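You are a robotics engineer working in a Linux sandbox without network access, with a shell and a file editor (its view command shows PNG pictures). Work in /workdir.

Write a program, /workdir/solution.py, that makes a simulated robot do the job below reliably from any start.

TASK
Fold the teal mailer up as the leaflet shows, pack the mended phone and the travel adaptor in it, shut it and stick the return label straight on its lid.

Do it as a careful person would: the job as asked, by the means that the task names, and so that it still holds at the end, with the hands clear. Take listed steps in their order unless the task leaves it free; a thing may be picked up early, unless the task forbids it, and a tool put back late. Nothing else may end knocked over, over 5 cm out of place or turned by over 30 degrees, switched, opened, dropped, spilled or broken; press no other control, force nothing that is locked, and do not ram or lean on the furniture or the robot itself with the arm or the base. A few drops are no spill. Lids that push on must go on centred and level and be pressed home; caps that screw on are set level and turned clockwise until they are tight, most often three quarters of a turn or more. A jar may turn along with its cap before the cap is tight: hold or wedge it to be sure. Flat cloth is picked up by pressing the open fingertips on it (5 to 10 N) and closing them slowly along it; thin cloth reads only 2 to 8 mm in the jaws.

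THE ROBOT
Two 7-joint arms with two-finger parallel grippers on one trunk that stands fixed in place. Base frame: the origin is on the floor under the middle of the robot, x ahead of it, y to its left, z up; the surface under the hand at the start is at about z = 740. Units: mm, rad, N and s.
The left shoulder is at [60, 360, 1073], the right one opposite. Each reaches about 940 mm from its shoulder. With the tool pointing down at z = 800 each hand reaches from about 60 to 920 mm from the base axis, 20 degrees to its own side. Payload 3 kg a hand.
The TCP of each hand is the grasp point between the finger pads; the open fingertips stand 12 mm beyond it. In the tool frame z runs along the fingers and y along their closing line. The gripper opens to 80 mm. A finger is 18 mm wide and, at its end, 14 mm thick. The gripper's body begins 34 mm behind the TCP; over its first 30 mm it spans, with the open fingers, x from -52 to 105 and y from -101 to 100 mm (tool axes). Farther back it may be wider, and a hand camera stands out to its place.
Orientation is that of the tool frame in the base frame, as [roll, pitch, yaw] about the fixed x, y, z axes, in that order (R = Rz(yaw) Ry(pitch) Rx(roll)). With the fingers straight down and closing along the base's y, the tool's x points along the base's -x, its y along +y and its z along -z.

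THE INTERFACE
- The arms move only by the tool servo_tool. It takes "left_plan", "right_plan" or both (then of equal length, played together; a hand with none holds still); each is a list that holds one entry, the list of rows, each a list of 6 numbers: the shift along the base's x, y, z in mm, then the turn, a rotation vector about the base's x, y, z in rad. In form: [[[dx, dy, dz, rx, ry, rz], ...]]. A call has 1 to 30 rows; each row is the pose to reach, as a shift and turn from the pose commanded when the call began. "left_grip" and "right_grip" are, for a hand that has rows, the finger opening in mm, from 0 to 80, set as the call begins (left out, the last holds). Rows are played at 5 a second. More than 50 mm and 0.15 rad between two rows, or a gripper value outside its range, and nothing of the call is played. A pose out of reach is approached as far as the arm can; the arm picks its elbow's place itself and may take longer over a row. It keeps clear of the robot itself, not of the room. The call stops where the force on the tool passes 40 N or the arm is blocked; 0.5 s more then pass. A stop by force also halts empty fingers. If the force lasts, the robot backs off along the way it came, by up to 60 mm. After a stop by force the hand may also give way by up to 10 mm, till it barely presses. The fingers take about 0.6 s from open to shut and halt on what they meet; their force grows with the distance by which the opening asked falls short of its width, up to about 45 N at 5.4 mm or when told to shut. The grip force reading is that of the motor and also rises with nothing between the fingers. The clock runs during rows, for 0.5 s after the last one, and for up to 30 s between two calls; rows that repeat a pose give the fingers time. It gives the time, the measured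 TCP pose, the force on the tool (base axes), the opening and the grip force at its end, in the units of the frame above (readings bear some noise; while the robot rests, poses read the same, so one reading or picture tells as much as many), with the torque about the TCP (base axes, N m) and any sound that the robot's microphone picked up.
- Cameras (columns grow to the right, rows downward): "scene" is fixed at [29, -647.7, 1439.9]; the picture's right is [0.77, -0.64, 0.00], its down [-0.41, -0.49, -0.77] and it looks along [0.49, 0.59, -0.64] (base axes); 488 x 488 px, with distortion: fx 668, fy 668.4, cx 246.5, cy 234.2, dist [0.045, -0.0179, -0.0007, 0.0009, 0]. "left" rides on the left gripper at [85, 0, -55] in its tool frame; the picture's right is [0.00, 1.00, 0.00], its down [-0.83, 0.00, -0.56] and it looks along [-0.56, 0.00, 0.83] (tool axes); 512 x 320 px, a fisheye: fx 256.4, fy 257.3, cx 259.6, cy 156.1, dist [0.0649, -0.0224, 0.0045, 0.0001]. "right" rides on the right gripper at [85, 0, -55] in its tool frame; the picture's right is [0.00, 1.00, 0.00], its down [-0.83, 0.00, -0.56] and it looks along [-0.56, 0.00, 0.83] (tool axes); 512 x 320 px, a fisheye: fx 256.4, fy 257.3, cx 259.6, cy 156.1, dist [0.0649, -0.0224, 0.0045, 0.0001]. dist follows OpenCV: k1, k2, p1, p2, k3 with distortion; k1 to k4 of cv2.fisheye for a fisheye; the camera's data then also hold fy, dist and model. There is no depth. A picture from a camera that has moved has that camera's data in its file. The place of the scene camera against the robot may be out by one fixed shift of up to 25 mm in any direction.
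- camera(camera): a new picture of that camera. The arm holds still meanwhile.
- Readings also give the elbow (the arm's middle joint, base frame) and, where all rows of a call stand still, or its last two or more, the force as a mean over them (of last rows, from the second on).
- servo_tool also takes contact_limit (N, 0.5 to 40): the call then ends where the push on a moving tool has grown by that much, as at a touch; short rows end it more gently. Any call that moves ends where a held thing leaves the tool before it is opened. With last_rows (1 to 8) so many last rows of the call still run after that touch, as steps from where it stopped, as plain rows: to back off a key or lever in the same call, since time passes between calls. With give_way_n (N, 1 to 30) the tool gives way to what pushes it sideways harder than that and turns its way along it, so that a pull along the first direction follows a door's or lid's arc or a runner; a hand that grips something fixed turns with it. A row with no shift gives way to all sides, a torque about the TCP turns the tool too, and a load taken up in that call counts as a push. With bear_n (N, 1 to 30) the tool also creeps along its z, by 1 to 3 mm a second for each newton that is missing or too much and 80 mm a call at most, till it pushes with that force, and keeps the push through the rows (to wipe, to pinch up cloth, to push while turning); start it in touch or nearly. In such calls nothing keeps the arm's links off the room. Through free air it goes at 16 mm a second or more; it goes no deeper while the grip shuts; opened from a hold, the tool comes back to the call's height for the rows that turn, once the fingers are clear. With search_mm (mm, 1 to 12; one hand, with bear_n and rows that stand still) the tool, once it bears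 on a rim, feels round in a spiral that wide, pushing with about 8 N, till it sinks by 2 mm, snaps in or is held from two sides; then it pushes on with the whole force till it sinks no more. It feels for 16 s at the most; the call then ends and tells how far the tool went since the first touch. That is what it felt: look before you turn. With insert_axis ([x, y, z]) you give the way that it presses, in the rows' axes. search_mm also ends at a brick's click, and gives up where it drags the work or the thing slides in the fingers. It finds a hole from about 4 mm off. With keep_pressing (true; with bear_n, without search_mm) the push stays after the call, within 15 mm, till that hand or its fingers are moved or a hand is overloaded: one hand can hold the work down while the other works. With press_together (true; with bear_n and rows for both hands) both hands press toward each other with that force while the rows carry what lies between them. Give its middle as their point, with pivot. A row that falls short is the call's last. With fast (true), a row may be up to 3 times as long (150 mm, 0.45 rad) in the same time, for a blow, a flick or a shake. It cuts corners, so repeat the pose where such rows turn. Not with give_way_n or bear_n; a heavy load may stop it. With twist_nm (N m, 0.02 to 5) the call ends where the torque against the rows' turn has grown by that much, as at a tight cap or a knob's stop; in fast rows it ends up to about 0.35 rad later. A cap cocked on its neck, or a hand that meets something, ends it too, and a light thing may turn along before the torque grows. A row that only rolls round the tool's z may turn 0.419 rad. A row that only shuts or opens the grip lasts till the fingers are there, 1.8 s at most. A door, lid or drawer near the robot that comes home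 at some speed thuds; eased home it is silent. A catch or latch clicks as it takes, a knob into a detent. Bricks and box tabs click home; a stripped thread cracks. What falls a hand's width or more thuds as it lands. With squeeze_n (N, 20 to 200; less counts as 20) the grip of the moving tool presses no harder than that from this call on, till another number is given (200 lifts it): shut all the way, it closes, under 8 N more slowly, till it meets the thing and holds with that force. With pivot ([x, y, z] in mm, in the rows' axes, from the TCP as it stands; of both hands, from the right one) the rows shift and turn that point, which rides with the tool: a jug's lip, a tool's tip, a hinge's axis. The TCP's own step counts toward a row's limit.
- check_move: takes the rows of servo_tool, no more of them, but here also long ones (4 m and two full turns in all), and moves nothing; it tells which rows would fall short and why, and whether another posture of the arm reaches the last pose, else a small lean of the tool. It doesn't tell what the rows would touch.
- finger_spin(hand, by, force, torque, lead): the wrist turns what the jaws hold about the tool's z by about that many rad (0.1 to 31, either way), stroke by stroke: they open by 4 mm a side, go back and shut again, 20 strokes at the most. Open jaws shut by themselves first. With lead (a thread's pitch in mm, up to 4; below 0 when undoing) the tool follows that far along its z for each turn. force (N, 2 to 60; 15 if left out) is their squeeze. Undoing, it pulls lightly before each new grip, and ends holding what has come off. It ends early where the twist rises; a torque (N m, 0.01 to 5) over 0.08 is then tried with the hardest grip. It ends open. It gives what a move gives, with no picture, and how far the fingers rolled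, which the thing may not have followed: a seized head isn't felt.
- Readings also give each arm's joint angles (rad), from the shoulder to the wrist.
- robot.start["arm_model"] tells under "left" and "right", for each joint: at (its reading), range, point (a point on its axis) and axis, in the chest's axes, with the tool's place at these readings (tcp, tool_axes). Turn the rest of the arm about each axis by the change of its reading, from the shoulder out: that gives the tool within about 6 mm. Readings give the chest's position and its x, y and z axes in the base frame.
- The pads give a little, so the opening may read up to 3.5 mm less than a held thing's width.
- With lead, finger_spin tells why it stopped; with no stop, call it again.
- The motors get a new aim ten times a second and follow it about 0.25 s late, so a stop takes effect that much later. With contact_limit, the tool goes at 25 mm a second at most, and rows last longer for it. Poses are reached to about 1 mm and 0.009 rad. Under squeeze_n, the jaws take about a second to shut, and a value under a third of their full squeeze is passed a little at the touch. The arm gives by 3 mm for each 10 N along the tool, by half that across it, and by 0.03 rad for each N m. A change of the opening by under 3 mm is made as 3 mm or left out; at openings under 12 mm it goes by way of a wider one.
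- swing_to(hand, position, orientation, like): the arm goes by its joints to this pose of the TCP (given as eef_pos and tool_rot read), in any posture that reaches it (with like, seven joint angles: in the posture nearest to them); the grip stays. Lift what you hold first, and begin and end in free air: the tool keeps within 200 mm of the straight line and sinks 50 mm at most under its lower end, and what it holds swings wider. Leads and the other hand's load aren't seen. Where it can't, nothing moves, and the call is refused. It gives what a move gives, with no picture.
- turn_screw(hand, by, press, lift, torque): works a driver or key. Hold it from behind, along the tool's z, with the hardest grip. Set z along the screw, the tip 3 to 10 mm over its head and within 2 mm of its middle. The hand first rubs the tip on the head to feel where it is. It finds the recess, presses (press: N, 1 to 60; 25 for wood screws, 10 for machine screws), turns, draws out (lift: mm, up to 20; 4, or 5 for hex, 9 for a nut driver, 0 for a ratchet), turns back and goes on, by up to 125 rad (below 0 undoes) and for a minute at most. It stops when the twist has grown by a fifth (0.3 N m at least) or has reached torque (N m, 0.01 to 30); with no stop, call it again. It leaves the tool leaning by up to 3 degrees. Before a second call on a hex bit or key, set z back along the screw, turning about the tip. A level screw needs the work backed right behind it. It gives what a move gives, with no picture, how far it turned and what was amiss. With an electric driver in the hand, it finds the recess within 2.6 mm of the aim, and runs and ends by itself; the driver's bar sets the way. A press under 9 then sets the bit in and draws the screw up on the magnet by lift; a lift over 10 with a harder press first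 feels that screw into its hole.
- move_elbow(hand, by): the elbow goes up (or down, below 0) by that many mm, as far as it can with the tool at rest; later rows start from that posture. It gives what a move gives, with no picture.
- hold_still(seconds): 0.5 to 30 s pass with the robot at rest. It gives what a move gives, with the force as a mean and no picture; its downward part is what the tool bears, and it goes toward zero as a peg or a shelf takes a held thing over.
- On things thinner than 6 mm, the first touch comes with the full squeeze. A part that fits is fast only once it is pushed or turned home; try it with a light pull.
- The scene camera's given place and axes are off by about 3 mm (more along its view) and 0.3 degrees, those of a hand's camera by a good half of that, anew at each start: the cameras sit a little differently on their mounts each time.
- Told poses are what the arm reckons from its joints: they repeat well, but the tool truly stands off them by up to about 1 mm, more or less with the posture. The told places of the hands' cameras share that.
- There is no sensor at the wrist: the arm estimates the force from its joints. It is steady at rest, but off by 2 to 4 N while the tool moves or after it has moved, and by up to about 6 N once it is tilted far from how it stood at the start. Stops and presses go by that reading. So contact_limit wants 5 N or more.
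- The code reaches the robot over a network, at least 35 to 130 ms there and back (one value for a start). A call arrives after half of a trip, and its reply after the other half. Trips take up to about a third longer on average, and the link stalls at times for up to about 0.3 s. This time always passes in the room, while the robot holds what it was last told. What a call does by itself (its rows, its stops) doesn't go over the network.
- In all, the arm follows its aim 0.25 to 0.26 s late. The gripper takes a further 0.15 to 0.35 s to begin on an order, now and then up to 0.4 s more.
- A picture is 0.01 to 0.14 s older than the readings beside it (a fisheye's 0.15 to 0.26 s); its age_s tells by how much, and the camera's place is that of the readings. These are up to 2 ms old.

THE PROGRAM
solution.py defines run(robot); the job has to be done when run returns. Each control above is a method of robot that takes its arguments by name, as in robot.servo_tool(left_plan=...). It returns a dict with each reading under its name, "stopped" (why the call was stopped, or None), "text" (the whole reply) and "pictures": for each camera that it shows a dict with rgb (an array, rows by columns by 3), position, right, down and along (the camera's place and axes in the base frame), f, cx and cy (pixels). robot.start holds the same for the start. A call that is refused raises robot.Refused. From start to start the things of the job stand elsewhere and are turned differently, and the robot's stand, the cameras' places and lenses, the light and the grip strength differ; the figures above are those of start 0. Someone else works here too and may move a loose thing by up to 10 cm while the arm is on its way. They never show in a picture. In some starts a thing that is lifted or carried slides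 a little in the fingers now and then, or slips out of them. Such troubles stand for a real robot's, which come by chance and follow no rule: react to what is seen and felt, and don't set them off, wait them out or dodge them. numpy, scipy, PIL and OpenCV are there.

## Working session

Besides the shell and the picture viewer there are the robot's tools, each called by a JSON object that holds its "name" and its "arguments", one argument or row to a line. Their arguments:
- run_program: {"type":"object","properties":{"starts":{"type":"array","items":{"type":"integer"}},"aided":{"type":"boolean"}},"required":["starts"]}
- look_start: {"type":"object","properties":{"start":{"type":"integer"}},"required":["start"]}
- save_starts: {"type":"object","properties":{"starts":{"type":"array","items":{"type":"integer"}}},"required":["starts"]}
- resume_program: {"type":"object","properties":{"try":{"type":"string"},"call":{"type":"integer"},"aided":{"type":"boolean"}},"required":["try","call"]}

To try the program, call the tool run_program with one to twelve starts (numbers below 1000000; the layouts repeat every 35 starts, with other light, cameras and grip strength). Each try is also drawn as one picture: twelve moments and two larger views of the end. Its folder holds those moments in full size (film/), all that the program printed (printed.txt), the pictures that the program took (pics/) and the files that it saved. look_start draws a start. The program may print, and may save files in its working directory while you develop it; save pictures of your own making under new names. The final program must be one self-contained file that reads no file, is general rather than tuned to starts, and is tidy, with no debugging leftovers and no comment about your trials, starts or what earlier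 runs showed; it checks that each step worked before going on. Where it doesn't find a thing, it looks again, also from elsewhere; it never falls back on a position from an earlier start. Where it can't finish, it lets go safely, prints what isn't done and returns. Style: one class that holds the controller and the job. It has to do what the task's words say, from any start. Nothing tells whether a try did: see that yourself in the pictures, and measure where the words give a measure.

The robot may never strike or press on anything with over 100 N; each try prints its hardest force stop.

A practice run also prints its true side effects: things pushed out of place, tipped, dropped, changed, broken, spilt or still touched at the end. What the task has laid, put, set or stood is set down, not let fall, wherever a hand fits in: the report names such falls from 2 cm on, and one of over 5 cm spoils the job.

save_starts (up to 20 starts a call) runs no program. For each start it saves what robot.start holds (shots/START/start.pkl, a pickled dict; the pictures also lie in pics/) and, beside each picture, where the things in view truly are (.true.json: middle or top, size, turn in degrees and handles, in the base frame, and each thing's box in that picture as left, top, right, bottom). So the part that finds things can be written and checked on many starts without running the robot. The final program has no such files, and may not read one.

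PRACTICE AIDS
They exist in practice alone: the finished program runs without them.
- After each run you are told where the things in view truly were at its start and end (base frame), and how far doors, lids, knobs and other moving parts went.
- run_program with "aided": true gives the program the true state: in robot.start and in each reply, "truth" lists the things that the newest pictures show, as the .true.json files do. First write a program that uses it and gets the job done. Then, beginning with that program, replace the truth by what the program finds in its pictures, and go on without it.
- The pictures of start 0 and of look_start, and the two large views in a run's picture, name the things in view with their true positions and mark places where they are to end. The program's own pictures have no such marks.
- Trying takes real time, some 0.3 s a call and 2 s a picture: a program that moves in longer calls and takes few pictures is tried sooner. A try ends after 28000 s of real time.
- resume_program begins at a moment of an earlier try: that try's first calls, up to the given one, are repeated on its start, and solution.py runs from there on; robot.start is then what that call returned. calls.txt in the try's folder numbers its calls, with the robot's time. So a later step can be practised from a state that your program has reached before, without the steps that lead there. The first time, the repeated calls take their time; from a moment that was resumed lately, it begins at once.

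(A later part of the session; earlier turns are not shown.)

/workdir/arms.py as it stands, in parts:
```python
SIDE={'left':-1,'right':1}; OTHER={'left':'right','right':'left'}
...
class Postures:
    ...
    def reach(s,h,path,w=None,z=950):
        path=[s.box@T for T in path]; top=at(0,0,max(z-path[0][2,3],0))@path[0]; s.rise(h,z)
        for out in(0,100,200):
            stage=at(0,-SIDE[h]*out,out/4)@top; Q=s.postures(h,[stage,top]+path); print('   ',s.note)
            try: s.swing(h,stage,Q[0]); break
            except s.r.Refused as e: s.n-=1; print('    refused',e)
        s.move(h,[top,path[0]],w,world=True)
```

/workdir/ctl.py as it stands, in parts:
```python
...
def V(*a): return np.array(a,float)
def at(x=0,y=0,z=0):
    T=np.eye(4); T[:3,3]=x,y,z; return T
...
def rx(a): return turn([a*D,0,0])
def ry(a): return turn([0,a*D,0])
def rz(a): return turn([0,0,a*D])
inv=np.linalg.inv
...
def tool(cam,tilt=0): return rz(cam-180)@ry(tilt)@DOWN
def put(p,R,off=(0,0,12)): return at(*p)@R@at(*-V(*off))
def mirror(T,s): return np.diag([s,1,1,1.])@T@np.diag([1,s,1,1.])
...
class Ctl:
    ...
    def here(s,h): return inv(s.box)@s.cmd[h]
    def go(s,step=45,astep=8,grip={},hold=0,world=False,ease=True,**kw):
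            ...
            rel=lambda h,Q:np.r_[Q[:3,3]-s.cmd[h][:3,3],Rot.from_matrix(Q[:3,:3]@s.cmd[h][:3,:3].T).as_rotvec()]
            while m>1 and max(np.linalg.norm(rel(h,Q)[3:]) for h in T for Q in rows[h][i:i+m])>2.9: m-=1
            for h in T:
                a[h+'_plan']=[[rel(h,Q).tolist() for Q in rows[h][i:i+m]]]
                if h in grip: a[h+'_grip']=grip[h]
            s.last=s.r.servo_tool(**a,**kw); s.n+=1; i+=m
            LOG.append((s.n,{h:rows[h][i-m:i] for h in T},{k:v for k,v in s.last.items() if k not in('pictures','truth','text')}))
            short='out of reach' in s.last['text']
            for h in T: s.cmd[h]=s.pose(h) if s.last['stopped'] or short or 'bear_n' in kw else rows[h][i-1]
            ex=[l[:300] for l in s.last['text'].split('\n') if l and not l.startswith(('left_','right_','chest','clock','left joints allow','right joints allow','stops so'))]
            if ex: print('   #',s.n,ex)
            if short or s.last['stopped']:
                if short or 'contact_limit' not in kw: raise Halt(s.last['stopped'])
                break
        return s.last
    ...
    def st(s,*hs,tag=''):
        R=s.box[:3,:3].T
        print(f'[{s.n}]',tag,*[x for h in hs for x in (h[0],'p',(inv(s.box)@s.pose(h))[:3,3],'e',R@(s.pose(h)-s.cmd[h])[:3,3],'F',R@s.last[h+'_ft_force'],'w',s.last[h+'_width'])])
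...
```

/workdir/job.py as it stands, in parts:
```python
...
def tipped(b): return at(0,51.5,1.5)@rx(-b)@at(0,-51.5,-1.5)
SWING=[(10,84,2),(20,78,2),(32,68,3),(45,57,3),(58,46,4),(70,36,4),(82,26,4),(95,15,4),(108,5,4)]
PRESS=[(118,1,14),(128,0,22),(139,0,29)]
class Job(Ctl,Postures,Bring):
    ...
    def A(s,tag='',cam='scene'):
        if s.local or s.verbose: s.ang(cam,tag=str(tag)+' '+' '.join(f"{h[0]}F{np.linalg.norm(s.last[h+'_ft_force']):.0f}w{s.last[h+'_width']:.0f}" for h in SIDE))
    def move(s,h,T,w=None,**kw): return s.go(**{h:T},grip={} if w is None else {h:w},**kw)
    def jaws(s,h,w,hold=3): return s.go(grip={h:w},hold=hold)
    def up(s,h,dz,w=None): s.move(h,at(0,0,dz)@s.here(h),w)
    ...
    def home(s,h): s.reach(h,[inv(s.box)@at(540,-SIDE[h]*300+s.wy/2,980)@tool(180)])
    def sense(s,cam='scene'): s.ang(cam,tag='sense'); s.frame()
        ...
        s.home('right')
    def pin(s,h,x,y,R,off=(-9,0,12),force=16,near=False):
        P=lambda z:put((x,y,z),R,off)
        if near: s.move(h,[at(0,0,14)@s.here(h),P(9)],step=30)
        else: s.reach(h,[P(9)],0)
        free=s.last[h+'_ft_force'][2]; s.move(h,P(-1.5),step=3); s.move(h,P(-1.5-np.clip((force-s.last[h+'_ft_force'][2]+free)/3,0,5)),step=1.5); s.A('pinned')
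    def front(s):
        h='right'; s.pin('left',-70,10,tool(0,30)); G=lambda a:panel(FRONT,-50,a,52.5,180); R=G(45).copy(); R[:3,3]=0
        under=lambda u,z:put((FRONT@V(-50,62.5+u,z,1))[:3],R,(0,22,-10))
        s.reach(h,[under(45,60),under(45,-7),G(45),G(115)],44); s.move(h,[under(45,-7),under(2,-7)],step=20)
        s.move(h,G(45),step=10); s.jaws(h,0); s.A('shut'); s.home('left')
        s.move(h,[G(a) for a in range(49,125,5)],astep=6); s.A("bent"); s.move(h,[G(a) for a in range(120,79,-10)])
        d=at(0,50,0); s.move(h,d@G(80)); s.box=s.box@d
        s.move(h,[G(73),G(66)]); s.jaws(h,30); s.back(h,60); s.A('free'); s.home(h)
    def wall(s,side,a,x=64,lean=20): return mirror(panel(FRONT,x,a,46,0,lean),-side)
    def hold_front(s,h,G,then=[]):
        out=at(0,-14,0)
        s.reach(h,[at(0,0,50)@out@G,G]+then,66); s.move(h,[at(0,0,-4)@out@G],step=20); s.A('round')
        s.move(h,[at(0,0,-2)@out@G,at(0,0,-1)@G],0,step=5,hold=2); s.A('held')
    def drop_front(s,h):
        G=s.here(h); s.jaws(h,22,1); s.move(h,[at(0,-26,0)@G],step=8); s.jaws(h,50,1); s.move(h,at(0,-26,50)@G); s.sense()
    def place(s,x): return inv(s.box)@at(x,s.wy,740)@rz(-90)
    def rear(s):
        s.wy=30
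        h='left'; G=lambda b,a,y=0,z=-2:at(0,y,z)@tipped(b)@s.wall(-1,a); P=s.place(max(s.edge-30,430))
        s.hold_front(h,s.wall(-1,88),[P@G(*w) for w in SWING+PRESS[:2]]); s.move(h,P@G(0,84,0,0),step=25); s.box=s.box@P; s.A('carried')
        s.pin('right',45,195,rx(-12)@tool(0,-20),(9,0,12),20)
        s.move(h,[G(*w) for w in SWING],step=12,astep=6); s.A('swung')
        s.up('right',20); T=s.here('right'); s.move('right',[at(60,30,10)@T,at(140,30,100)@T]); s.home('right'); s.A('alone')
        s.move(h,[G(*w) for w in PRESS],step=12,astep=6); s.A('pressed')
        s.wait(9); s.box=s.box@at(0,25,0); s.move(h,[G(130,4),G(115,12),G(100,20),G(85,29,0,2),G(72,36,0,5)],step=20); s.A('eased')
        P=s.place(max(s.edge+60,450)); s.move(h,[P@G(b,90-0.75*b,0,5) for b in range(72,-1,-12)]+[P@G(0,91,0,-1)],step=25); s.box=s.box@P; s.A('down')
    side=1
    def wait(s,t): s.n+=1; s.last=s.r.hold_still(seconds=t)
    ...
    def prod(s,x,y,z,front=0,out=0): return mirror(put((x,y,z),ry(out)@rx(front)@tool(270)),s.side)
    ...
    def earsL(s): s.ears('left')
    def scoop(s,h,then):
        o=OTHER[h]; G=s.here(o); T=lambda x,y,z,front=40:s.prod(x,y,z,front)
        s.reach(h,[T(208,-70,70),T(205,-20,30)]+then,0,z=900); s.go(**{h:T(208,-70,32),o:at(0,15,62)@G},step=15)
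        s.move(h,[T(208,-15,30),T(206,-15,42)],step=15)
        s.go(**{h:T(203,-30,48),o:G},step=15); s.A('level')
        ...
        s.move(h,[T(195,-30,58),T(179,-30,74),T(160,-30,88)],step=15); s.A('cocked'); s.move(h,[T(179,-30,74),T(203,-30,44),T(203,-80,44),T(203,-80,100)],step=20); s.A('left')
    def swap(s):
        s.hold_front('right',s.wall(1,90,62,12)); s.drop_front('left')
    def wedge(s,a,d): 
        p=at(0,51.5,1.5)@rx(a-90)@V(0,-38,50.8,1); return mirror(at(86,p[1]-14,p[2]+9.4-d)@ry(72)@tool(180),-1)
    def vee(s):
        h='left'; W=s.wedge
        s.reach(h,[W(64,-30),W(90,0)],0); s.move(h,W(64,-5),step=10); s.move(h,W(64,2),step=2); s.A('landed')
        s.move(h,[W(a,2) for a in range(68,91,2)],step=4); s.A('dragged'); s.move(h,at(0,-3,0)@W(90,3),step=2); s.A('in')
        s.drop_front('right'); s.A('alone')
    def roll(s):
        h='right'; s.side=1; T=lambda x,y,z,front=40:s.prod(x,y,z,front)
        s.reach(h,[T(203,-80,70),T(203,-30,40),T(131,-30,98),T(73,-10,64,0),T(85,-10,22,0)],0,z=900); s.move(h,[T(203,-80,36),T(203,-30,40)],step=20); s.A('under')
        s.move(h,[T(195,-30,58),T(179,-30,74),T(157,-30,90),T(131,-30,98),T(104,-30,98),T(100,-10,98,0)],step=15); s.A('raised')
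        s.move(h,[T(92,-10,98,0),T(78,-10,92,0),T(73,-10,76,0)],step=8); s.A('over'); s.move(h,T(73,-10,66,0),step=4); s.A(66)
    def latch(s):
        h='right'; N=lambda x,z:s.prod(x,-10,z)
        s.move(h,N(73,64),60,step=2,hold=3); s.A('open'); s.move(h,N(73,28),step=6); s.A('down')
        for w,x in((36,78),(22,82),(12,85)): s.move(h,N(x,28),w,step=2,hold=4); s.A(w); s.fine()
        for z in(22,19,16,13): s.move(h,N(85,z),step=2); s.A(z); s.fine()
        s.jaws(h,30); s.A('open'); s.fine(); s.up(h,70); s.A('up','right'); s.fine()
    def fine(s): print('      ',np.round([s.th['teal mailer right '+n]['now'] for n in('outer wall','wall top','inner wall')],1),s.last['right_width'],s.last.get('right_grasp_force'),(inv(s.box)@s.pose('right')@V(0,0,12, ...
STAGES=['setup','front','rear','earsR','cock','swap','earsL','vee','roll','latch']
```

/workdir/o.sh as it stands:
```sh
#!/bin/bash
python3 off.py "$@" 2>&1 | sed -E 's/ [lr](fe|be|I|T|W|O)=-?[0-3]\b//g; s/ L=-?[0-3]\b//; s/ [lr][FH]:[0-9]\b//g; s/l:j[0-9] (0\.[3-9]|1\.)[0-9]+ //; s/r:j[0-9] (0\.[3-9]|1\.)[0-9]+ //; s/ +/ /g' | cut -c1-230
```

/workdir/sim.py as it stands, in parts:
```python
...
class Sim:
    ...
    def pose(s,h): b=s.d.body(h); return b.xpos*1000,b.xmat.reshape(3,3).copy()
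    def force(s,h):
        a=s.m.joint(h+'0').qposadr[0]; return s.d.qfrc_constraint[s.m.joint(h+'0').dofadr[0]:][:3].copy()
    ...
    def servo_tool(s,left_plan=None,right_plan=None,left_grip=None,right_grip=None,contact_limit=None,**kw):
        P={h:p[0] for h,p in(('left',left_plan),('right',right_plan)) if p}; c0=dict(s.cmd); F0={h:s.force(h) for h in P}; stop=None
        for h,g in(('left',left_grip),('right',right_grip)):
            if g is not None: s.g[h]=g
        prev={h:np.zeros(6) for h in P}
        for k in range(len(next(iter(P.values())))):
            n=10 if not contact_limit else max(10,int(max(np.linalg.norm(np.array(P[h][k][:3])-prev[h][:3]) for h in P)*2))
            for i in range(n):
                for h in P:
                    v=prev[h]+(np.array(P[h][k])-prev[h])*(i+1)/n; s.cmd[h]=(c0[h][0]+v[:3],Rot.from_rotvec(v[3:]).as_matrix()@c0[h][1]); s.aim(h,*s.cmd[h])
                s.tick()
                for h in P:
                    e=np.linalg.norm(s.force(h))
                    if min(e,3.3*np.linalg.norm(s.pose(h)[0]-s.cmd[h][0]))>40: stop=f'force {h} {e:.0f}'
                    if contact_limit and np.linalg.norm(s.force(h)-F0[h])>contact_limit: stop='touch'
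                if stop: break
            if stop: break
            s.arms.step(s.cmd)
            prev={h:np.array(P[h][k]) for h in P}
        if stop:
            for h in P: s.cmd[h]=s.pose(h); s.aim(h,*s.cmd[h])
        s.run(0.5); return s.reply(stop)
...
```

```bash
cd /workdir && python3 - <<'E'
s=open('sim.py').read()
s=s.replace("        prev={h:np.zeros(6) for h in P}\n","        prev={h:np.zeros(6) for h in P}; creep=0\n")
s=s.replace("v=prev[h]+(np.array(P[h][k])-prev[h])*(i+1)/n; s.cmd","v=prev[h]+(np.array(P[h][k])-prev[h])*(i+1)/n\n                    if 'bear_n' in kw: ax=np.array(kw.get('insert_axis',c0[h][1][:,2]),float); creep+=np.clip(2*(kw['bear_n']+s.force(h)@ax),-20,20)*.02; v[:3]+=creep*ax\n                    s.cmd")
open('sim.py','w').write(s)
s=open('ctl.py').read()
s=s.replace("or short or 'bear_n' in kw else rows[h][i-1]","or short or 'bear_n' in kw else rows[h][i-1]")
open('ctl.py','w').write(s)
s=open('job.py').read()
s=s.replace("P=s.place(max(s.edge+60,450));","P=s.place(530);").replace("s.wy=30","s.wy=80")
a=s.index("    def wedge("); b=s.index("    def roll(")
s=s[:a]+'''    def wedge(s,a,d): 
        p=at(0,51.5,1.5)@rx(a-90)@V(0,-38,50.8,1); return mirror(at(91,p[1]-16,p[2]+9.4-d)@rz(-15)@ry(75)@tool(180),-1)
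    def vee(s):
        h='left'; W=s.wedge
        s.reach(h,[at(-50,0,0)@W(70,-8),W(70,-8),W(90,0)],0); s.move(h,W(70,-8),step=15); s.A('over')
        s.move(h,[W(70,0)]*2+[W(a,0) for a in range(72,91,2)]+[at(0,-4,0)@W(90,0)],step=2,hold=5,bear_n=20,insert_axis=[0,0,-1],keep_pressing=True); s.A('in'); s.st(h)
        s.jaws('right',40); s.up('right',60); s.sense(); s.A('alone')
'''+s[b:]
open('job.py','w').write(s)
E
./o.sh 2 9 | grep -vE "astride|shut|\] 90|\] up |pinned|^ \["
```

```text
== rear
 left margin 0.34 out 317 free 60 [-0.09, -0.23, 0.53, 2.67, 0.77, 0.62, -1.76]
[29] round lF0w66 rF0w30 F=61 lW=4 | base [1.7 0.6 1.5] yaw -89.9 t0 | | gap 152BW
[31] held lF14w3 rF0w30 F=88 lW=4 | base [ 1.4 -1.4 1.5] yaw -90.0 t0 | <finb~F:24 lF:21 | gap 250BP
[33] carried lF10w3 rF0w30 F=83 lW=4 | base [0.8 2.6 1.5] yaw -89.9 t0 | lF:35 lH:12 | l:j6 0.10 gap 242BP
 right margin 0.40 out 317 free 60 [-0.15, 0.77, 0.86, 1.6, -0.19, 0.97, -0.89]
[40] swung lF19w4 rF23w-0 B=103 F=15 lW=4 | base [ 1.1 68.2 52.2] yaw -90.4 t104 | <fina~F:7 >finb~L:22 lF:20 lH:19 rF:23 | l:j6 0.02 MISS 526 gap 16TW
 right margin 0.40 out 330 free 60 [-0.6, -0.07, 0.81, 2.38, 0.07, 0.81, 0.16]
[46] alone lF20w3 rF0w-0 B=104 F=12 lW=4 | base [ 2.3 70.6 51.8] yaw -89.9 t104 | <fina~F:3 >finb~L:21 lF:20 rF:23 | l:j6 0.02 MISS 529 gap 64PW
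[48] pressed lF13w3 rF0w-0 B=135 lW=4 L=9 | base [ 1.1 111.6 41.3] yaw -90.0 t144 | lF:20 | l:j6 0.02 MISS 998 gap 273PP
[51] eased lF0w3 rF0w-0 B=78 F=30 lW=8 rW=5 | base [ 1.3 29.9 52.4] yaw -89.9 t78 | lF:13 | l:j2 0.02 MISS 963 gap 197PP
[53] down lF9w3 rF0w-0 B=66 F=90 lW=8 rW=5 | base [ 1.4 -0. 1.5] yaw -90.2 t0 | lF:29 lH:13 | l:j6 0.02 MISS 533 gap 198PP
== earsR
 right margin 0.36 out 88 free 38 [-1.1, -0.75, 1.65, 2.23, 0.95, 1.05, 1.58]
[65] bent lF8w3 rF7w26 B=70 F=90 lW=8 rfe=145 rW=5 | base [-0.6 0.5 1.5] yaw -90.2 t0 | >finb~rfe:9 >pada~rfe:24 >padb~rfe:28 >palm~rfe:17 lF:13 lH:10 rF:18 rH:13 | l:j6 0.02 MISS 21 gap 17LP
 right margin 0.20 out 222 free 60 [-1.02, 1.32, 1.48, 2.15, -1.0, 0.84, -0.65]
[80] bent lF7w3 rF6w26 B=81 F=90 lW=6 rbe=138 rfe=83 rW=5 | base [-3.9 1.9 1.5] yaw -88.5 t0 | <palm~lW:1 >pada~rbe:24 >padb~rbe:30 lF:12 lH:10 rF:13 rH:13 | l:j6 0.02 MISS 21 r:j7 0.21 gap 19PP
== cock
 right margin 0.09 out 309 free 60 [-1.09, 1.1, 1.58, 2.72, -2.1, 1.26, 1.86]
[89] level lF9w3 rF4w-0 B=69 F=88 lW=6 rbe=79 rfe=83 rI=4 rW=5 rO=27 rT=5 | base [-2.5 6. 3. ] yaw -87.5 t1 | <finb~F:1 >fina~rI:5 lF:11 | l:j6 0.02 MISS 97 r:j7 0.04 gap 25FP
[91] cocked lF10w3 rF6w-0 B=68 F=88 lW=6 rbe=79 rfe=86 rI=6 rW=5 rO=55 rT=7 | base [-3.1 6.1 2.8] yaw -87.3 t1 | <finb~F:0 >fina~rI:6 lF:10 | l:j6 0.02 MISS 21 r:j7 0.13 gap 105LP
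[93] left lF5w3 rF0w-0 B=69 F=90 lW=6 rbe=79 rfe=83 rW=5 rO=22 | base [-1.4 1.5 1.5] yaw -89.6 t0 | <finb~F:0 >fina~rI:4 | l:j6 0.02 MISS 21 r:j7 0.03 gap 121LP
== swap
 right margin 0.40 out 330 free 58 [-0.67, 0.82, 1.45, 2.22, -0.92, 0.86, -0.25]
[98] round lF5w3 rF0w66 B=71 F=90 lW=6 rbe=79 rfe=83 rW=5 rO=19 | base [0.1 0. 1.6] yaw -90.4 t0 | | l:j6 0.02 MISS 21 r:j7 0.15 gap 57FL
[100] held lF5w3 rF1w3 B=71 F=90 lW=6 rbe=79 rfe=83 rW=5 rO=19 | base [-0. 0.3 1.7] yaw -90.2 t0 | | l:j6 0.02 MISS 21 gap 65WW
[105] sense B=71 F=88 lW=6 rbe=79 rfe=83 rW=5 rO=19 | base [-1.1 -0.2 2.5] yaw -89.4 t1 | lF:11 lH:10 rF:10 | l:j6 0.02 MISS 27 gap 58WW
== earsL
 left margin 0.21 out 317 free 60 [0.24, -0.12, 0.12, 2.56, 0.1, 0.68, 1.86]
[118] bent lF8w26 rF7w3 B=72 F=89 lfe=141 lW=6 rbe=79 rfe=83 rW=5 rO=18 | base [4.5 0.4 2.2] yaw -90.0 t0 | <fina~lfe:6 <pada~lfe:28 <padb~lfe:26 <palm~lfe:14 lF:15 lH:14 rF:14 rH:12 | gap 10PL
 left margin 0.29 out 235 free 60 [1.75, -1.28, -1.63, 2.24, -0.83, 0.95, -0.96]
[133] bent lF6w26 rF6w3 B=83 F=88 lbe=135 lfe=81 lW=5 rbe=78 rfe=83 rW=5 rO=19 | base [6.3 1.8 2.4] yaw -91.4 t1 | <fina~lbe:8 <finb~lfe:3 <pada~lbe:25 <padb~lbe:28 lF:11 lH:11 rF:10 rH:10 | l:j2 0.29 gap 14PP
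== vee
 left margin 0.40 out 330 free 60 [1.9, -0.46, -1.92, 2.47, 1.4, 0.87, 0.55]
[140] over lF0w-0 rF4w3 B=74 F=88 lbe=77 lfe=81 lW=5 rbe=78 rfe=83 rW=5 rO=20 | base [3.9 1.1 2.6] yaw -90.3 t1 | | gap 75PL
[142] in lF23w-0 rF5w3 B=89 F=88 lbe=77 lfe=80 lW=5 rbe=78 rfe=83 rW=4 rO=18 | base [ 3.6 -1.1 1.6] yaw -88.7 t0 | <fina~lfe:17 <finb~lbe:24 lF:29 lH:13 | gap 129TP
[142] l p [-92.2 -3.2 62.7] e [0. 0. 0.] F [-4.1 10.9 20.1] w -0.1
[145] sense B=88 F=88 lbe=77 lfe=80 lW=5 rbe=78 rfe=83 rW=4 rO=18 | base [ 3.7 -1.4 1.5] yaw -88.5 t0 | <fina~lfe:21 <finb~lbe:9 lF:23 lH:11 | gap 132TT
[146] alone lF22w-0 rF0w40 B=88 F=88 lbe=77 lfe=80 lW=5 rbe=78 rfe=83 rW=4 rO=18 | base [-0. 0. 1.5] yaw -88.5 t0 | | l:j0 9.00 r:j0 9.00 gap 999
== roll
 right margin 0.10 out 236 free 60 [-1.1, 1.11, 1.58, 2.74, -2.11, 1.25, 1.85]
[151] under lF22w-0 rF1w-0 B=88 F=87 lbe=78 lfe=80 lW=5 rbe=78 rfe=83 rW=4 rO=16 | base [-0.6 4.1 1.5] yaw -85.0 t0 | <fina~lfe:20 <finb~lbe:7 >finb~rI:2 lF:25 | r:j7 0.06 gap 142TT
[153] raised lF22w-0 rF0w-0 B=88 F=87 lbe=78 lfe=80 lW=5 rbe=78 rfe=83 rW=4 rO=16 | base [-0.6 4.1 1.5] yaw -85.0 t0 | <fina~lfe:17 <finb~lbe:6 lF:22 | r:j7 0.15 gap 100CP
[155] over lF22w-0 rF0w-0 B=88 F=87 lbe=78 lfe=80 lW=5 rbe=78 rfe=83 rW=4 rO=16 | base [-0.6 4.1 1.5] yaw -85.0 t0 | <fina~lfe:17 <finb~lbe:6 lF:22 | gap 72CP
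[157] 66 lF22w-0 rF0w-0 B=88 F=87 lbe=78 lfe=80 lW=5 rbe=78 rfe=83 rW=4 rO=16 | base [-0.6 4.1 1.5] yaw -85.0 t0 | <fina~lfe:17 <finb~lbe:6 lF:22 | gap 72CP
== latch
[159] open lF22w-0 rF0w60 B=88 F=87 lbe=78 lfe=80 lW=5 rbe=78 rfe=83 rW=4 rO=16 | base [-0.6 4.1 1.5] yaw -85.0 t0 | <fina~lfe:17 <finb~lbe:6 lF:22 | gap 73CP
[161] down lF22w-0 rF0w60 B=88 F=87 lbe=78 lfe=80 lW=5 rbe=78 rfe=83 rW=4 rO=16 | base [-0.6 4.1 1.5] yaw -85.0 t0 | <fina~lfe:17 <finb~lbe:6 lF:22 | r:j2 0.28 gap 59TP
[163] 36 lF22w-0 rF0w36 B=88 F=87 lbe=78 lfe=80 lW=5 rbe=78 rfe=83 rW=4 rO=16 | base [-0.6 4.1 1.5] yaw -85.0 t0 | <fina~lfe:17 <finb~lbe:6 lF:22 | r:j2 0.28 gap 60TP
[165] 22 lF22w-0 rF0w22 B=88 F=87 lbe=78 lfe=80 lW=5 rbe=78 rfe=83 rW=4 rO=16 | base [-0.6 4.1 1.5] yaw -85.0 t0 | <fina~lfe:17 <finb~lbe:6 lF:22 | r:j2 0.28 gap 65TP
[167] 12 lF22w-0 rF0w12 B=88 F=87 lbe=78 lfe=80 lW=5 rbe=78 rfe=84 rW=4 rO=16 | base [-0.6 4.1 1.5] yaw -85.1 t0 | <fina~lfe:17 <finb~lbe:6 >padb~rfe:0 lF:22 | r:j2 0.28 gap 68TP
[169] 22 lF22w-0 rF1w12 B=88 F=87 lbe=78 lfe=80 lW=5 rbe=78 rfe=83 rW=4 rO=16 | base [-0.6 4.1 1.5] yaw -85.1 t0 | <fina~lfe:17 <finb~lbe:7 >padb~rfe:1 lF:22 | r:j2 0.28 gap 67TP
[171] 19 lF22w-0 rF1w12 B=88 F=87 lbe=78 lfe=80 lW=5 rbe=78 rfe=83 rW=4 rO=16 | base [-0.6 4.1 1.5] yaw -85.1 t0 | <fina~lfe:17 <finb~lbe:7 >padb~rfe:1 lF:22 | r:j2 0.27 gap 66TP
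[173] 16 lF22w-0 rF1w12 B=88 F=87 lbe=78 lfe=80 lW=5 rbe=78 rfe=83 rW=4 rO=16 | base [-0.5 4. 1.5] yaw -85.1 t0 | <fina~lfe:17 <finb~lbe:7 >padb~rfe:1 >palm~rfe:1 lF:22 | r:j2 0.27 gap 65TP
[175] 13 lF22w-0 rF10w12 B=88 F=87 lbe=78 lfe=80 lW=5 rbe=78 rfe=83 rW=4 rO=16 | base [-0.5 4.1 1.5] yaw -85.1 t0 | <fina~lfe:17 <finb~lbe:7 >padb~rfe:1 >palm~rfe:9 lF:22 rF:10 | r:j2 0.27 gap 64TP
[177] open lF21w-0 rF10w30 B=88 F=87 lbe=78 lfe=80 lW=5 rbe=78 rfe=84 rW=4 rO=16 | base [-0.6 4.1 1.5] yaw -85.0 t0 | <fina~lfe:16 <finb~lbe:8 >palm~rfe:9 lF:22 rF:10 | r:j2 0.27 gap 64TP
```

```bash
cd /workdir && python3 - <<'E'
s=open('job.py').read()
a=s.index("    def pin("); b=s.index("    def front(")
s=s[:a]+'''    def pin(s,h,T,force=16):
        P=lambda z:at(0,0,z)@T; s.reach(h,[P(9)],0)
        free=s.last[h+'_ft_force'][2]; s.move(h,P(-1.5),step=3); s.move(h,P(-1.5-np.clip((force-s.last[h+'_ft_force'][2]+free)/3,0,5)),step=1.5); s.A('pinned')
'''+s[b:]
s=s.replace("s.pin('left',-70,10,tool(0,30))","s.pin('left',put((-70,10,0),tool(0,30),(-9,0,12)))")
a=s.index("    def rear("); b=s.index("    side=1")
s=s[:a]+'''    def rear(s):
        s.wy=80
        h,o='right','left'; G=lambda b,a,y=0,z=-2:at(0,y,z)@tipped(b)@s.wall(1,a); P=s.place(max(s.edge-30,430))
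        s.hold_front(h,s.wall(1,88),[P@G(0,84)]+[P@G(*w) for w in SWING+PRESS]); s.move(h,P@G(0,84,0,0),step=25); s.box=s.box@P; s.A('carried')
        s.pin(o,mirror(put((45,195,0),rx(-12)@tool(0,-20),(9,0,12)),-1),20)
        s.move(h,[G(*w) for w in SWING],step=12,astep=6); s.A('swung')
        s.up(o,20); T=s.here(o); s.move(o,[at(-60,30,10)@T,at(-140,30,100)@T]); s.home(o); s.A('alone')
        s.move(h,[G(*w) for w in PRESS],step=12,astep=6); s.A('pressed')
        s.wait(9); s.box=s.box@at(0,25,0); s.move(h,[G(130,4),G(115,12),G(100,20),G(85,29,0,2),G(72,36,0,5)],step=20); s.A('eased')
        P=s.place(530); s.move(h,[P@G(b,90-0.75*b,0,5) for b in range(72,-1,-12)]+[P@G(0,91,0,-1)],step=25); s.box=s.box@P; s.A('down')
'''+s[b:]
a=s.index("    def scoop(")
s=s[:a]+'''    def swap(s):
        s.hold_front('left',s.wall(-1,90)); s.jaws('right',40); s.up('right',60); s.sense()
    def edge_grip(s,a,r=118): return mirror(at(88.3,-8,1.5)@ry(90-a)@put((0,0,r),rx(8)@tool(270)),s.side)
    def scoop(s,h='right'):
        s.side=SIDE[h]; o=OTHER[h]; G=s.here(o); T=lambda x,y,z,front=40:s.prod(x,y,z,front); E=s.edge_grip
        s.reach(h,[T(208,-70,70),T(205,-20,30),T(131,-30,98)],0,z=900); s.go(**{h:T(208,-70,32),o:at(0,15,62)@G},step=15)
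        s.move(h,[T(208,-15,30),T(206,-15,42)],step=15)
        s.go(**{h:T(203,-30,48),o:G},step=15); s.A('level')
        s.move(h,[T(195,-30,58),T(179,-30,74),T(157,-30,90),T(131,-30,98),T(108,-30,98)],step=15); s.A('raised')
        s.move(h,[T(131,-30,98),T(165,-30,80),T(175,-85,80),T(175,-85,150)],step=25); s.A('free')
        s.reach(h,[E(50,160),E(50),E(90),s.prod(50,-10,100),s.prod(85,-10,22)],56); s.move(h,E(50),step=15); s.A('astride'); s.jaws(h,0); s.A('shut')
    def wedge(s,a):
        p=rx(a-90)@V(0,-38,50.8,1); return mirror(at(88,0,p[2]+10.8)@ry(78)@tool(180)@rx(15),-1),max(2*(51.5+p[1])-28,0)
    def vee(s):
        h='left'; s.drop_front(h); T,w=s.wedge(66); press=dict(bear_n=24,insert_axis=[0,0,-1])
        s.reach(h,[at(-50,0,8)@T,at(0,0,8)@T,s.wedge(90)[0]],w); s.move(h,at(0,0,7)@T,step=15); s.A('over')
        s.move(h,T,step=3,hold=4,**press); s.A('landed')
        for a in(72,77,82,86,90):
            U,w=s.wedge(a); s.move(h,at(0,0,U[2,3]-T[2,3])@s.here(h),w,step=0.7,hold=3,keep_pressing=a==90,**press); T=U; s.A(a)
    def roll(s,h='right'):
        P=lambda x,z:s.prod(x,-10,z,4)
        s.move(h,[s.edge_grip(a) for a in range(55,91,5)],step=15); s.A('upright')
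        s.jaws(h,30); s.move(h,[P(68,112),P(50,104),P(42,92),P(44,76),P(48,68)],step=8); s.A('over'); s.move(h,P(72,66),step=8); s.A('back')
    def latch(s,h='right'):
        N=lambda x,z:s.prod(x,-10,z)
        s.move(h,N(73,64),60,step=2,hold=3); s.A('open'); s.move(h,N(73,28),step=6); s.A('down')
        for w,x in((36,78),(22,82),(12,85)): s.move(h,N(x,28),w,step=2,hold=4); s.A(w); s.fine()
        for z in(22,19,16,13): s.move(h,N(85,z),step=2); s.A(z); s.fine()
        s.jaws(h,30); s.A('open'); s.fine(); s.up(h,70); s.A('up','right'); s.fine()
    def fine(s): print('      ',np.round([s.th['teal mailer right '+n]['now'] for n in('outer wall','wall top','inner wall')],1),s.last['right_width'],s.last.get('right_grasp_force'),(inv(s.box)@s.pose('right')@V(0,0,12,1))[:3],s.last['text'][-60:] if s.local else '')
STAGES=['setup','front','rear','earsL','swap','earsR','scoop','vee','roll','latch']
'''
open('job.py','w').write(s)
E
./o.sh 1 9 | grep -vE "\] 90 .*fe|\] up |pinned|^ \["
```

```text
== front
 left margin 0.40 out 330 free 60 [-0.06, -0.13, 0.39, 2.59, 0.92, 0.7, 1.18]
 right margin 0.40 out 236 free 18 [-0.43, 0.43, 1.65, 2.51, -1.53, 1.12, 0.69]
[11] shut lF17w-0 rF3w3 F=43 lW=4 | base [0.1 2.2 1.5] yaw -89.0 t0 | <fina~base:17 <finb~base:13 >fina~F:9 lF:23 rF:11 rH:10 | gap 68CP
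 left margin 0.40 out 330 free 60 [-0.21, -0.08, 0.23, 2.41, 0.02, 0.8, 0.0]
[16] bent lF0w-0 rF9w3 F=123 lW=4 | base [1. 0.6 1.7] yaw -89.8 t0 | <fina~base:11 lF:12 | gap 65CP
[22] free lF0w-0 rF0w30 F=61 lW=4 | base [1.7 0.6 1.6] yaw -89.9 t0 | rF:40 rH:13 | gap 150PL
 right margin 0.40 out 330 free 60 [-1.38, 0.57, 1.66, 2.33, -0.7, 1.0, 0.73]
== rear
 right margin 0.38 out 244 free 60 [-0.38, 0.23, 1.15, 2.39, 0.07, 0.39, -0.91]
[29] round lF0w-0 rF0w66 F=61 lW=4 | base [1.7 0.6 1.5] yaw -89.9 t0 | | gap 152BW
[31] held lF0w-0 rF14w3 F=88 lW=4 | base [ 2.1 -1.2 1.5] yaw -90.0 t0 | >fina~F:27 rF:24 | gap 243PW
[33] carried lF0w-0 rF9w3 F=83 lW=4 | base [1.7 2.2 1.5] yaw -89.7 t0 | rF:36 rH:12 | gap 254PW
 left margin 0.40 out 330 free 60 [-0.28, 0.47, 0.65, 1.88, 0.14, 0.96, -1.3]
[40] swung lF23w-0 rF19w3 B=103 F=14 lW=4 | base [ 1.3 68.1 52.2] yaw -89.3 t104 | <fina~L:22 >finb~F:8 lF:23 rF:20 rH:19 | gap 64BL
 left margin 0.40 out 330 free 60 [-0.56, -0.09, 0.6, 2.41, 0.07, 0.81, -0.01]
[46] alone lF0w-0 rF20w3 B=103 F=12 lW=4 | base [ 1.3 70.9 51.8] yaw -90.0 t104 | <fina~L:21 >finb~F:4 lF:22 rF:20 | gap 64BL
[48] pressed lF0w-0 rF13w3 B=135 lW=4 L=9 | base [ 2.4 112. 41.3] yaw -90.0 t143 | rF:20 | gap 221PL
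[51] eased lF0w-0 rF0w3 B=77 F=30 lW=9 rW=5 | base [ 2.5 30.7 52.2] yaw -90.1 t77 | rF:13 | gap 213PL
[53] down lF0w-0 rF11w3 B=66 F=90 lW=9 rW=5 | base [2.4 0.1 1.5] yaw -89.9 t0 | rF:26 rH:11 | gap 213PL
== earsL
 left margin 0.22 out 317 free 60 [0.24, -0.11, 0.12, 2.56, 0.1, 0.68, 1.85]
[57] astride lF0w30 rF11w3 B=66 F=90 lW=9 rW=5 | base [2.4 0.1 1.5] yaw -89.9 t0 | rF:11 | l:j7 0.22 gap 71CL
[59] shut lF1w2 rF10w3 B=67 F=90 lW=9 rW=5 | base [2. 0.4 1.5] yaw -89.6 t0 | <pada~lfe:48 <padb~lfe:48 lF:15 lH:14 rF:19 rH:12 | l:j7 0.22 gap 75CP
[65] bent lF6w26 rF7w3 B=73 F=90 lfe=141 lW=9 rW=5 | base [5.3 0.9 1.5] yaw -89.8 t0 | <fina~lfe:7 <pada~lfe:28 <padb~lfe:26 <palm~lfe:5 lF:12 lH:11 rF:15 | gap 23PL
 left margin 0.30 out 236 free 60 [1.76, -1.28, -1.63, 2.23, -0.83, 0.96, -0.97]
[72] astride lF0w46 rF5w3 B=72 F=90 lfe=81 lW=9 rW=5 | base [ 3.1 -0.1 1.6] yaw -89.6 t0 | | gap 81PL
[74] shut lF1w2 rF5w3 B=88 F=90 lfe=81 lW=9 rW=5 | base [3.4 0.4 1.5] yaw -89.7 t0 | <pada~lbe:47 <padb~lbe:50 lF:11 lH:11 rF:11 rH:11 | gap 180TP
[80] bent lF7w26 rF8w3 B=82 F=90 lbe=134 lfe=81 lW=9 rW=4 | base [7.7 1.4 1.5] yaw -91.4 t0 | <fina~lbe:8 <finb~lfe:3 <pada~lbe:25 <padb~lbe:30 lF:12 lH:12 rF:12 | l:j2 0.29 gap 24PP
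== swap
 left margin 0.40 out 330 free 60 [1.8, -0.72, -1.48, 2.58, -0.68, 0.63, -0.71]
[87] round lF0w66 rF7w3 B=74 F=90 lbe=77 lfe=80 lW=9 rW=4 | base [5.4 0.6 1.5] yaw -90.4 t0 | | gap 92PL
[89] held lF2w3 rF9w3 B=72 F=90 lbe=77 lfe=69 lW=9 rW=4 | base [4. 0.2 1.5] yaw -89.6 t0 | <fina~lfe:21 | gap 100TT
[92] sense B=71 F=89 lbe=77 lfe=68 lW=9 rW=4 | base [3.6 0.9 1.9] yaw -89.6 t0 | <fina~lfe:17 rF:10 | gap 100TT
== earsR
 right margin 0.37 out 121 free 60 [2.0, 0.5, -1.4, 2.26, 0.71, 0.89, 1.7]
[97] astride lF2w3 rF0w30 B=71 F=89 lbe=77 lfe=68 lW=9 rW=4 | base [-0.3 0.4 1.9] yaw -89.5 t0 | <fina~lfe:16 | gap 75LC
[99] shut lF4w3 rF1w2 B=70 F=89 lbe=76 lfe=68 lW=9 rW=4 | base [-0. -0.2 2. ] yaw -89.5 t0 | <fina~lfe:20 >pada~rfe:48 >padb~rfe:47 lF:11 lH:11 rF:15 rH:15 | gap 79PC
[105] bent lF6w3 rF5w26 B=71 F=89 lbe=76 lfe=66 lW=9 rfe=142 rW=4 | base [-2.2 -0. 1.5] yaw -89.9 t0 | >finb~rfe:8 >pada~rfe:28 >padb~rfe:22 >palm~rfe:3 lF:10 lH:10 rF:12 rH:11 | gap 27LP
 right margin 0.16 out 230 free 60 [2.12, -1.29, -1.67, 2.15, -0.97, 0.83, -0.68]
[112] astride lF4w3 rF0w46 B=71 F=89 lbe=76 lfe=66 lW=9 rfe=82 rW=4 | base [ 0.1 -0.9 1.6] yaw -90.4 t0 | | r:j2 0.29 gap 85LP
[114] shut lF6w3 rF9w2 B=88 F=89 lbe=76 lfe=66 lW=8 rfe=82 rW=4 | base [1. 0.3 1.5] yaw -90.4 t0 | >pada~rbe:53 >padb~rbe:51 lF:13 lH:13 rF:27 rH:21 | r:j2 0.29 gap 183PT
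[120] bent lF6w3 rF6w26 B=82 F=89 lbe=76 lfe=66 lW=8 rbe=137 rfe=82 rW=4 | base [-5.7 1.4 1.6] yaw -88.4 t0 | <palm~lW:1 >finb~rbe:8 >pada~rbe:24 >padb~rbe:29 lF:11 lH:10 rF:13 rH:13 | r:j1 0.18 gap 28PP
== scoop
 right margin -0.03 out 330 free 60 [2.04, -0.85, -1.56, 2.7, -2.03, 1.05, 1.95]
[129] level lF9w3 rF4w-0 B=68 F=87 lbe=76 lfe=66 lW=8 rbe=79 rfe=82 rI=4 rW=4 rO=26 rT=5 | base [-4. 5.2 3.5] yaw -87.5 t1 | <finb~F:1 >fina~rI:4 lF:10 | r:j7 0.02 gap 91LP
[131] raised lF9w3 rF5w-0 B=68 F=88 lbe=76 lfe=66 lW=8 rbe=85 rfe=88 rI=8 rW=4 rO=81 rT=9 | base [-4.9 4. 1.9] yaw -88.1 t0 | >fina~rI:6 lF:10 | r:j7 0.11 gap 62LP
[133] free lF5w3 rF0w-0 B=68 F=89 lbe=76 lfe=66 lW=8 rbe=79 rfe=83 rW=4 rO=37 | base [-3.4 1.2 1.5] yaw -89.3 t0 | >fina~rI:4 | r:j7 0.03 gap 85LP
 right margin 0.40 out 309 free 60 [-1.19, 0.86, 1.41, 2.52, -0.68, 0.27, 0.73]
[138] astride lF5w3 rF0w56 B=68 F=89 lbe=76 lfe=66 lW=8 rbe=79 rfe=83 rW=4 rO=36 | base [-2.9 0.8 1.5] yaw -89.5 t0 | | r:j7 0.14 gap 151LP
[140] shut lF5w3 rF2w2 B=68 F=89 lbe=76 lfe=66 lW=8 rbe=79 rfe=85 rW=4 rO=47 | base [-3. 0.6 1.5] yaw -89.6 t0 | >pada~rI:30 >pada~rItab:28 >padb~rI:32 >padb~rItab:24 | gap 188LP
== vee
[145] sense B=71 F=53 lbe=76 lfe=66 lW=8 rbe=79 rfe=82 rW=4 rO=45 | base [-5.1 1. 2.3] yaw -89.7 t1 | <finb~F:5 >pada~rI:33 >pada~rItab:27 >padb~rI:32 >padb~rItab:30 | gap 188LP
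 left margin 0.40 out 330 free 60 [2.06, -0.67, -2.11, 2.21, 0.77, 1.22, 0.83]
[150] over lF7w47 rF8w2 B=76 F=52 lbe=82 lfe=66 lW=8 rbe=78 rfe=81 rW=4 rO=51 | base [5.4 2.5 5.4] yaw -90.7 t3 | <finb~lbe:6 <palm~lW:7 >pada~rI:31 >pada~rItab:29 >padb~rI:33 >padb~rItab:30 | gap 185PP
[152] landed lF27w46 rF11w2 B=81 F=47 lbe=83 lfe=66 lW=6 rbe=79 rfe=81 rW=4 rO=50 | base [7. 3.7 1.5] yaw -91.2 t0 | <fina~lfe:2 <finb~lbe:29 <palm~lW:10 >pada~rI:31 >pada~rItab:26 >padb~rI:26 >padb~rItab:30 lF:28 lH:13 rF:12 | ga
[154] 72 lF27w33 rF8w2 B=86 F=45 lbe=85 lfe=66 lW=7 rbe=83 rfe=81 rW=4 rO=50 | base [5.7 3.5 1.5] yaw -90.9 t0 | <finb~lbe:28 >pada~rI:29 >pada~rItab:26 >padb~rI:26 >padb~rItab:29 lF:29 lH:12 rF:11 | gap 236CP
[156] 77 lF26w23 rF6w2 B=91 F=43 lbe=84 lfe=66 lW=8 rbe=88 rfe=81 rW=4 rO=49 | base [4.8 3.7 1.5] yaw -90.9 t0 | <finb~lbe:30 >pada~rI:27 >pada~rItab:26 >padb~rI:25 >padb~rItab:30 lF:30 lH:13 | gap 237CP
[158] 82 lF25w13 rF5w2 B=92 F=41 lbe=83 lfe=66 lW=8 rbe=88 rfe=81 rW=4 rO=49 | base [4.2 2.6 1.5] yaw -90.6 t0 | <finb~lbe:30 >pada~rI:27 >pada~rItab:28 >padb~rI:25 >padb~rItab:30 lF:30 lH:13 | gap 237CP
[160] 86 lF25w6 rF4w2 B=92 F=40 lbe=82 lfe=66 lW=8 rbe=88 rfe=81 rW=4 rO=49 | base [3.8 1.9 1.5] yaw -90.4 t0 | <finb~lbe:28 >pada~rI:24 >pada~rItab:22 >padb~rI:24 >padb~rItab:22 lF:29 lH:11 | gap 237CP
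== roll
[164] HALT force right 40 B=92 F=40 lbe=92 lfe=66 lW=14 rbe=89 rfe=81 rI=10 rW=4 rO=60 rT=10 | base [-7.5 3.6 5. ] yaw -91.5 t2 | <finb~lbe:30 <palm~lW:16 >pada~rI:25 >pada~rItab:28 >padb~rI:29 >padb~rItab:37 lF:35 lH:23 rF:40 rH:
```

```bash
cd /workdir && python3 - <<'E'
s=open('job.py').read()
a=s.index("    def swap("); b=s.index("    def latch(")
s=s[:a]+'''    def let_go(s,h): s.jaws(h,30); s.up(h,60); s.sense()
    def swap(s): s.hold_front('left',s.wall(-1,90,58,17),40); s.let_go('right')
    def scoop(s,h='right'):
        s.side=SIDE[h]; o=OTHER[h]; G=s.here(o); T=lambda x,y,z:mirror(put((x,y,z),rx(40)@tool(90)),s.side)
        s.reach(h,[T(208,-70,70),T(205,-20,30),T(131,-30,98)],0,z=900); s.go(**{h:T(208,-70,32),o:at(0,15,62)@G},step=15)
        s.move(h,[T(208,-15,30),T(206,-15,42)],step=15)
        s.go(**{h:T(203,-30,48),o:G},step=15); s.A('level')
        s.move(h,[T(195,-30,58),T(179,-30,74),T(157,-30,90),T(131,-30,98),T(104,-30,98)],step=15,hold=20); s.A('raised')
        s.move(h,[T(131,-30,98),T(165,-30,80),T(175,-85,80),T(175,-85,150)],step=25); s.sense(); s.A('free')
    def swap2(s): s.hold_front('right',s.wall(1,90,35,0),40); s.let_go('left')
    def wedge(s,a,roll,w=56):
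        p=at(-88,51.5,1.5)@rx(a-90)@V(0,-38,50.8,1); return put(p[:3],rx(-roll)@mirror(ry(78)@tool(180),-1),(-9,-w/2-14,0))
    def vee(s):
        h='left'; W=s.wedge; press=dict(bear_n=20,insert_axis=[0,0,-1])
        s.reach(h,[at(-50,0,8)@W(64,16),at(0,0,8)@W(64,16),W(90,0)],56); s.move(h,at(0,0,7)@W(64,16),step=15); s.A('over')
        s.move(h,[W(64,16)]*2+[W(a,16) for a in range(66,91,2)]+[W(90,0)],step=3,astep=3,hold=3,**press); s.A('dragged')
        s.move(h,at(0,1,-1.5)@s.here(h),48,hold=6,keep_pressing=True,**press); s.A('clamped'); s.let_go('right')
    def roll(s,h='right'):
        s.side=SIDE[h]; P=lambda x,z:s.prod(x,-10,z,4)
        s.reach(h,[P(222,70),P(131,98),P(73,64),P(85,22)],0); s.move(h,[P(195,80),P(165,94),P(135,100),P(106,100)],step=15); s.A('upright')
        s.move(h,[P(92,98),P(78,92),P(73,76)],step=8); s.A('over'); s.move(h,P(73,66),step=4); s.A(66)
'''+s[b:]
s=s.replace("def hold_front(s,h,G,then=[]):\n        out=at(0,-14,0)\n        s.reach(h,[at(0,0,50)@out@G,G]+then,66)","def hold_front(s,h,G,w=66,then=[]):\n        out=at(0,-14*(w>50),0)\n        s.reach(h,[at(0,0,50)@out@G,G]+then,w)").replace("s.wall(1,88),[P@G","s.wall(1,88),66,[P@G")
s=s.replace("'scoop','vee'","'scoop','swap2','vee'")
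open('job.py','w').write(s)
E
./o.sh 4 10 | grep -vE "\] 90 .*fe|\] up |pinned|astride|shut|^ \[" | sed -E 's/[lr](fe|be)=(7[6-9]|8[0-9]) //g; s/[lr]W=[0-9] //g'
```

```text
== swap
 left margin 0.40 out 330 free 60 [1.89, -0.78, -1.52, 2.5, -0.8, 0.74, -0.61]
[87] round lF0w40 rF7w3 B=74 F=90 | base [5.4 0.6 1.5] yaw -90.4 t0 | | gap 92PL
[89] held lF1w3 rF7w3 B=74 F=90 | base [5. 0.1 1.6] yaw -90.0 t0 | | gap 94TT
[92] sense B=73 F=89 | base [4.8 0.3 2.1] yaw -90.0 t1 | | gap 94TT
== earsR
 right margin 0.40 out 115 free 60 [2.02, 0.55, -1.43, 2.26, 0.77, 0.92, 1.68]
[105] bent lF6w3 rF7w26 B=72 F=89 rfe=142 | base [-2.5 0. 2. ] yaw -90.0 t0 | >finb~rfe:7 >pada~rfe:25 >padb~rfe:28 >palm~rfe:13 lF:13 lH:12 rF:14 rH:12 | gap 17LP
 right margin 0.17 out 231 free 60 [2.11, -1.29, -1.67, 2.16, -0.97, 0.82, -0.67]
[120] bent lF5w3 rF6w26 B=83 F=88 rbe=137 | base [-5.4 1.7 2.8] yaw -88.5 t1 | <palm~lW:1 >finb~rbe:8 >pada~rbe:25 >padb~rbe:28 lF:11 lH:11 rF:13 rH:13 | r:j1 0.18 gap 20PP
== scoop
 right margin 0.40 out 322 free 60 [-0.26, 0.0, 0.75, 2.62, -1.92, 0.33, -0.82]
[129] level lF9w3 rF4w-0 B=68 F=86 rI=4 rO=25 rT=5 | base [-3.7 5. 4.4] yaw -87.7 t2 | >finb~rI:4 lF:10 | gap 81LP
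[131] raised lF7w3 rF4w-0 B=68 F=87 rI=7 rO=83 rT=9 | base [-4.9 4. 3. ] yaw -88.2 t2 | >finb~rI:6 | gap 48LP
[133] sense B=68 F=87 rO=44 | base [-3.5 1.5 2.7] yaw -89.3 t1 | >finb~rI:2 | gap 71LP
[134] free lF4w3 rF0w-0 B=68 F=87 rO=44 | base [-0. 0. 2.7] yaw -89.3 t1 | | l:j0 9.00 r:j0 9.00 gap 999
== swap2
 right margin 0.40 out 330 free 29 [-0.41, 0.77, 1.33, 2.01, -0.86, 1.09, -0.27]
[139] round lF4w3 rF0w40 B=68 F=87 rO=44 | base [ 0. -0.1 2.7] yaw -89.3 t1 | | gap 31LL
[141] held lF4w3 rF1w3 B=68 F=88 rO=42 | base [0. 0.1 2.7] yaw -89.2 t1 | | gap 31LL
[144] sense B=68 F=88 rO=42 | base [-0. 0.1 3. ] yaw -89.2 t2 | | gap 31LW
== vee
 left margin 0.40 out 330 free 60 [2.06, -0.51, -2.12, 2.34, 1.08, 1.13, 0.93]
[149] over lF1w56 rF2w3 B=68 F=88 rO=42 | base [0.1 0.3 3. ] yaw -89.3 t2 | <palm~lW:1 | gap 25LW
[151] dragged lF20w56 rF2w3 B=92 F=88 rO=38 | base [-0. 0.9 2.5] yaw -88.9 t1 | <finb~lbe:21 lF:21 | gap 82TP
[153] clamped lF21w48 rF2w3 B=92 F=88 lbe=75 rO=38 | base [0.1 1. 2.6] yaw -89.2 t1 | <finb~lbe:26 <finb~lfe:4 lF:28 | gap 91CL tab 39
[156] sense B=92 F=87 lbe=75 rO=37 | base [0.7 2.5 1.9] yaw -89.1 t0 | <finb~lbe:20 <finb~lfe:3 <padb~lfe:8 >palm~K:2 >palm~L:2 lF:21 | gap 91CL tab 39
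== roll
 right margin 0.40 out 330 free 60 [-0.96, 0.3, 1.4, 2.35, -0.49, 0.73, 0.78]
[161] HALT force right 41 B=91 F=86 lfe=95 lW=11 rI=18 rO=55 rT=12 | base [-16.1 1.3 5.3] yaw -90.1 t2 | <finb~lbe:21 <finb~lfe:15 <padb~lfe:13 <palm~lW:15 >fina~rItab:41 lF:36 lH:24 rF:41 rH:39 | gap 117
```

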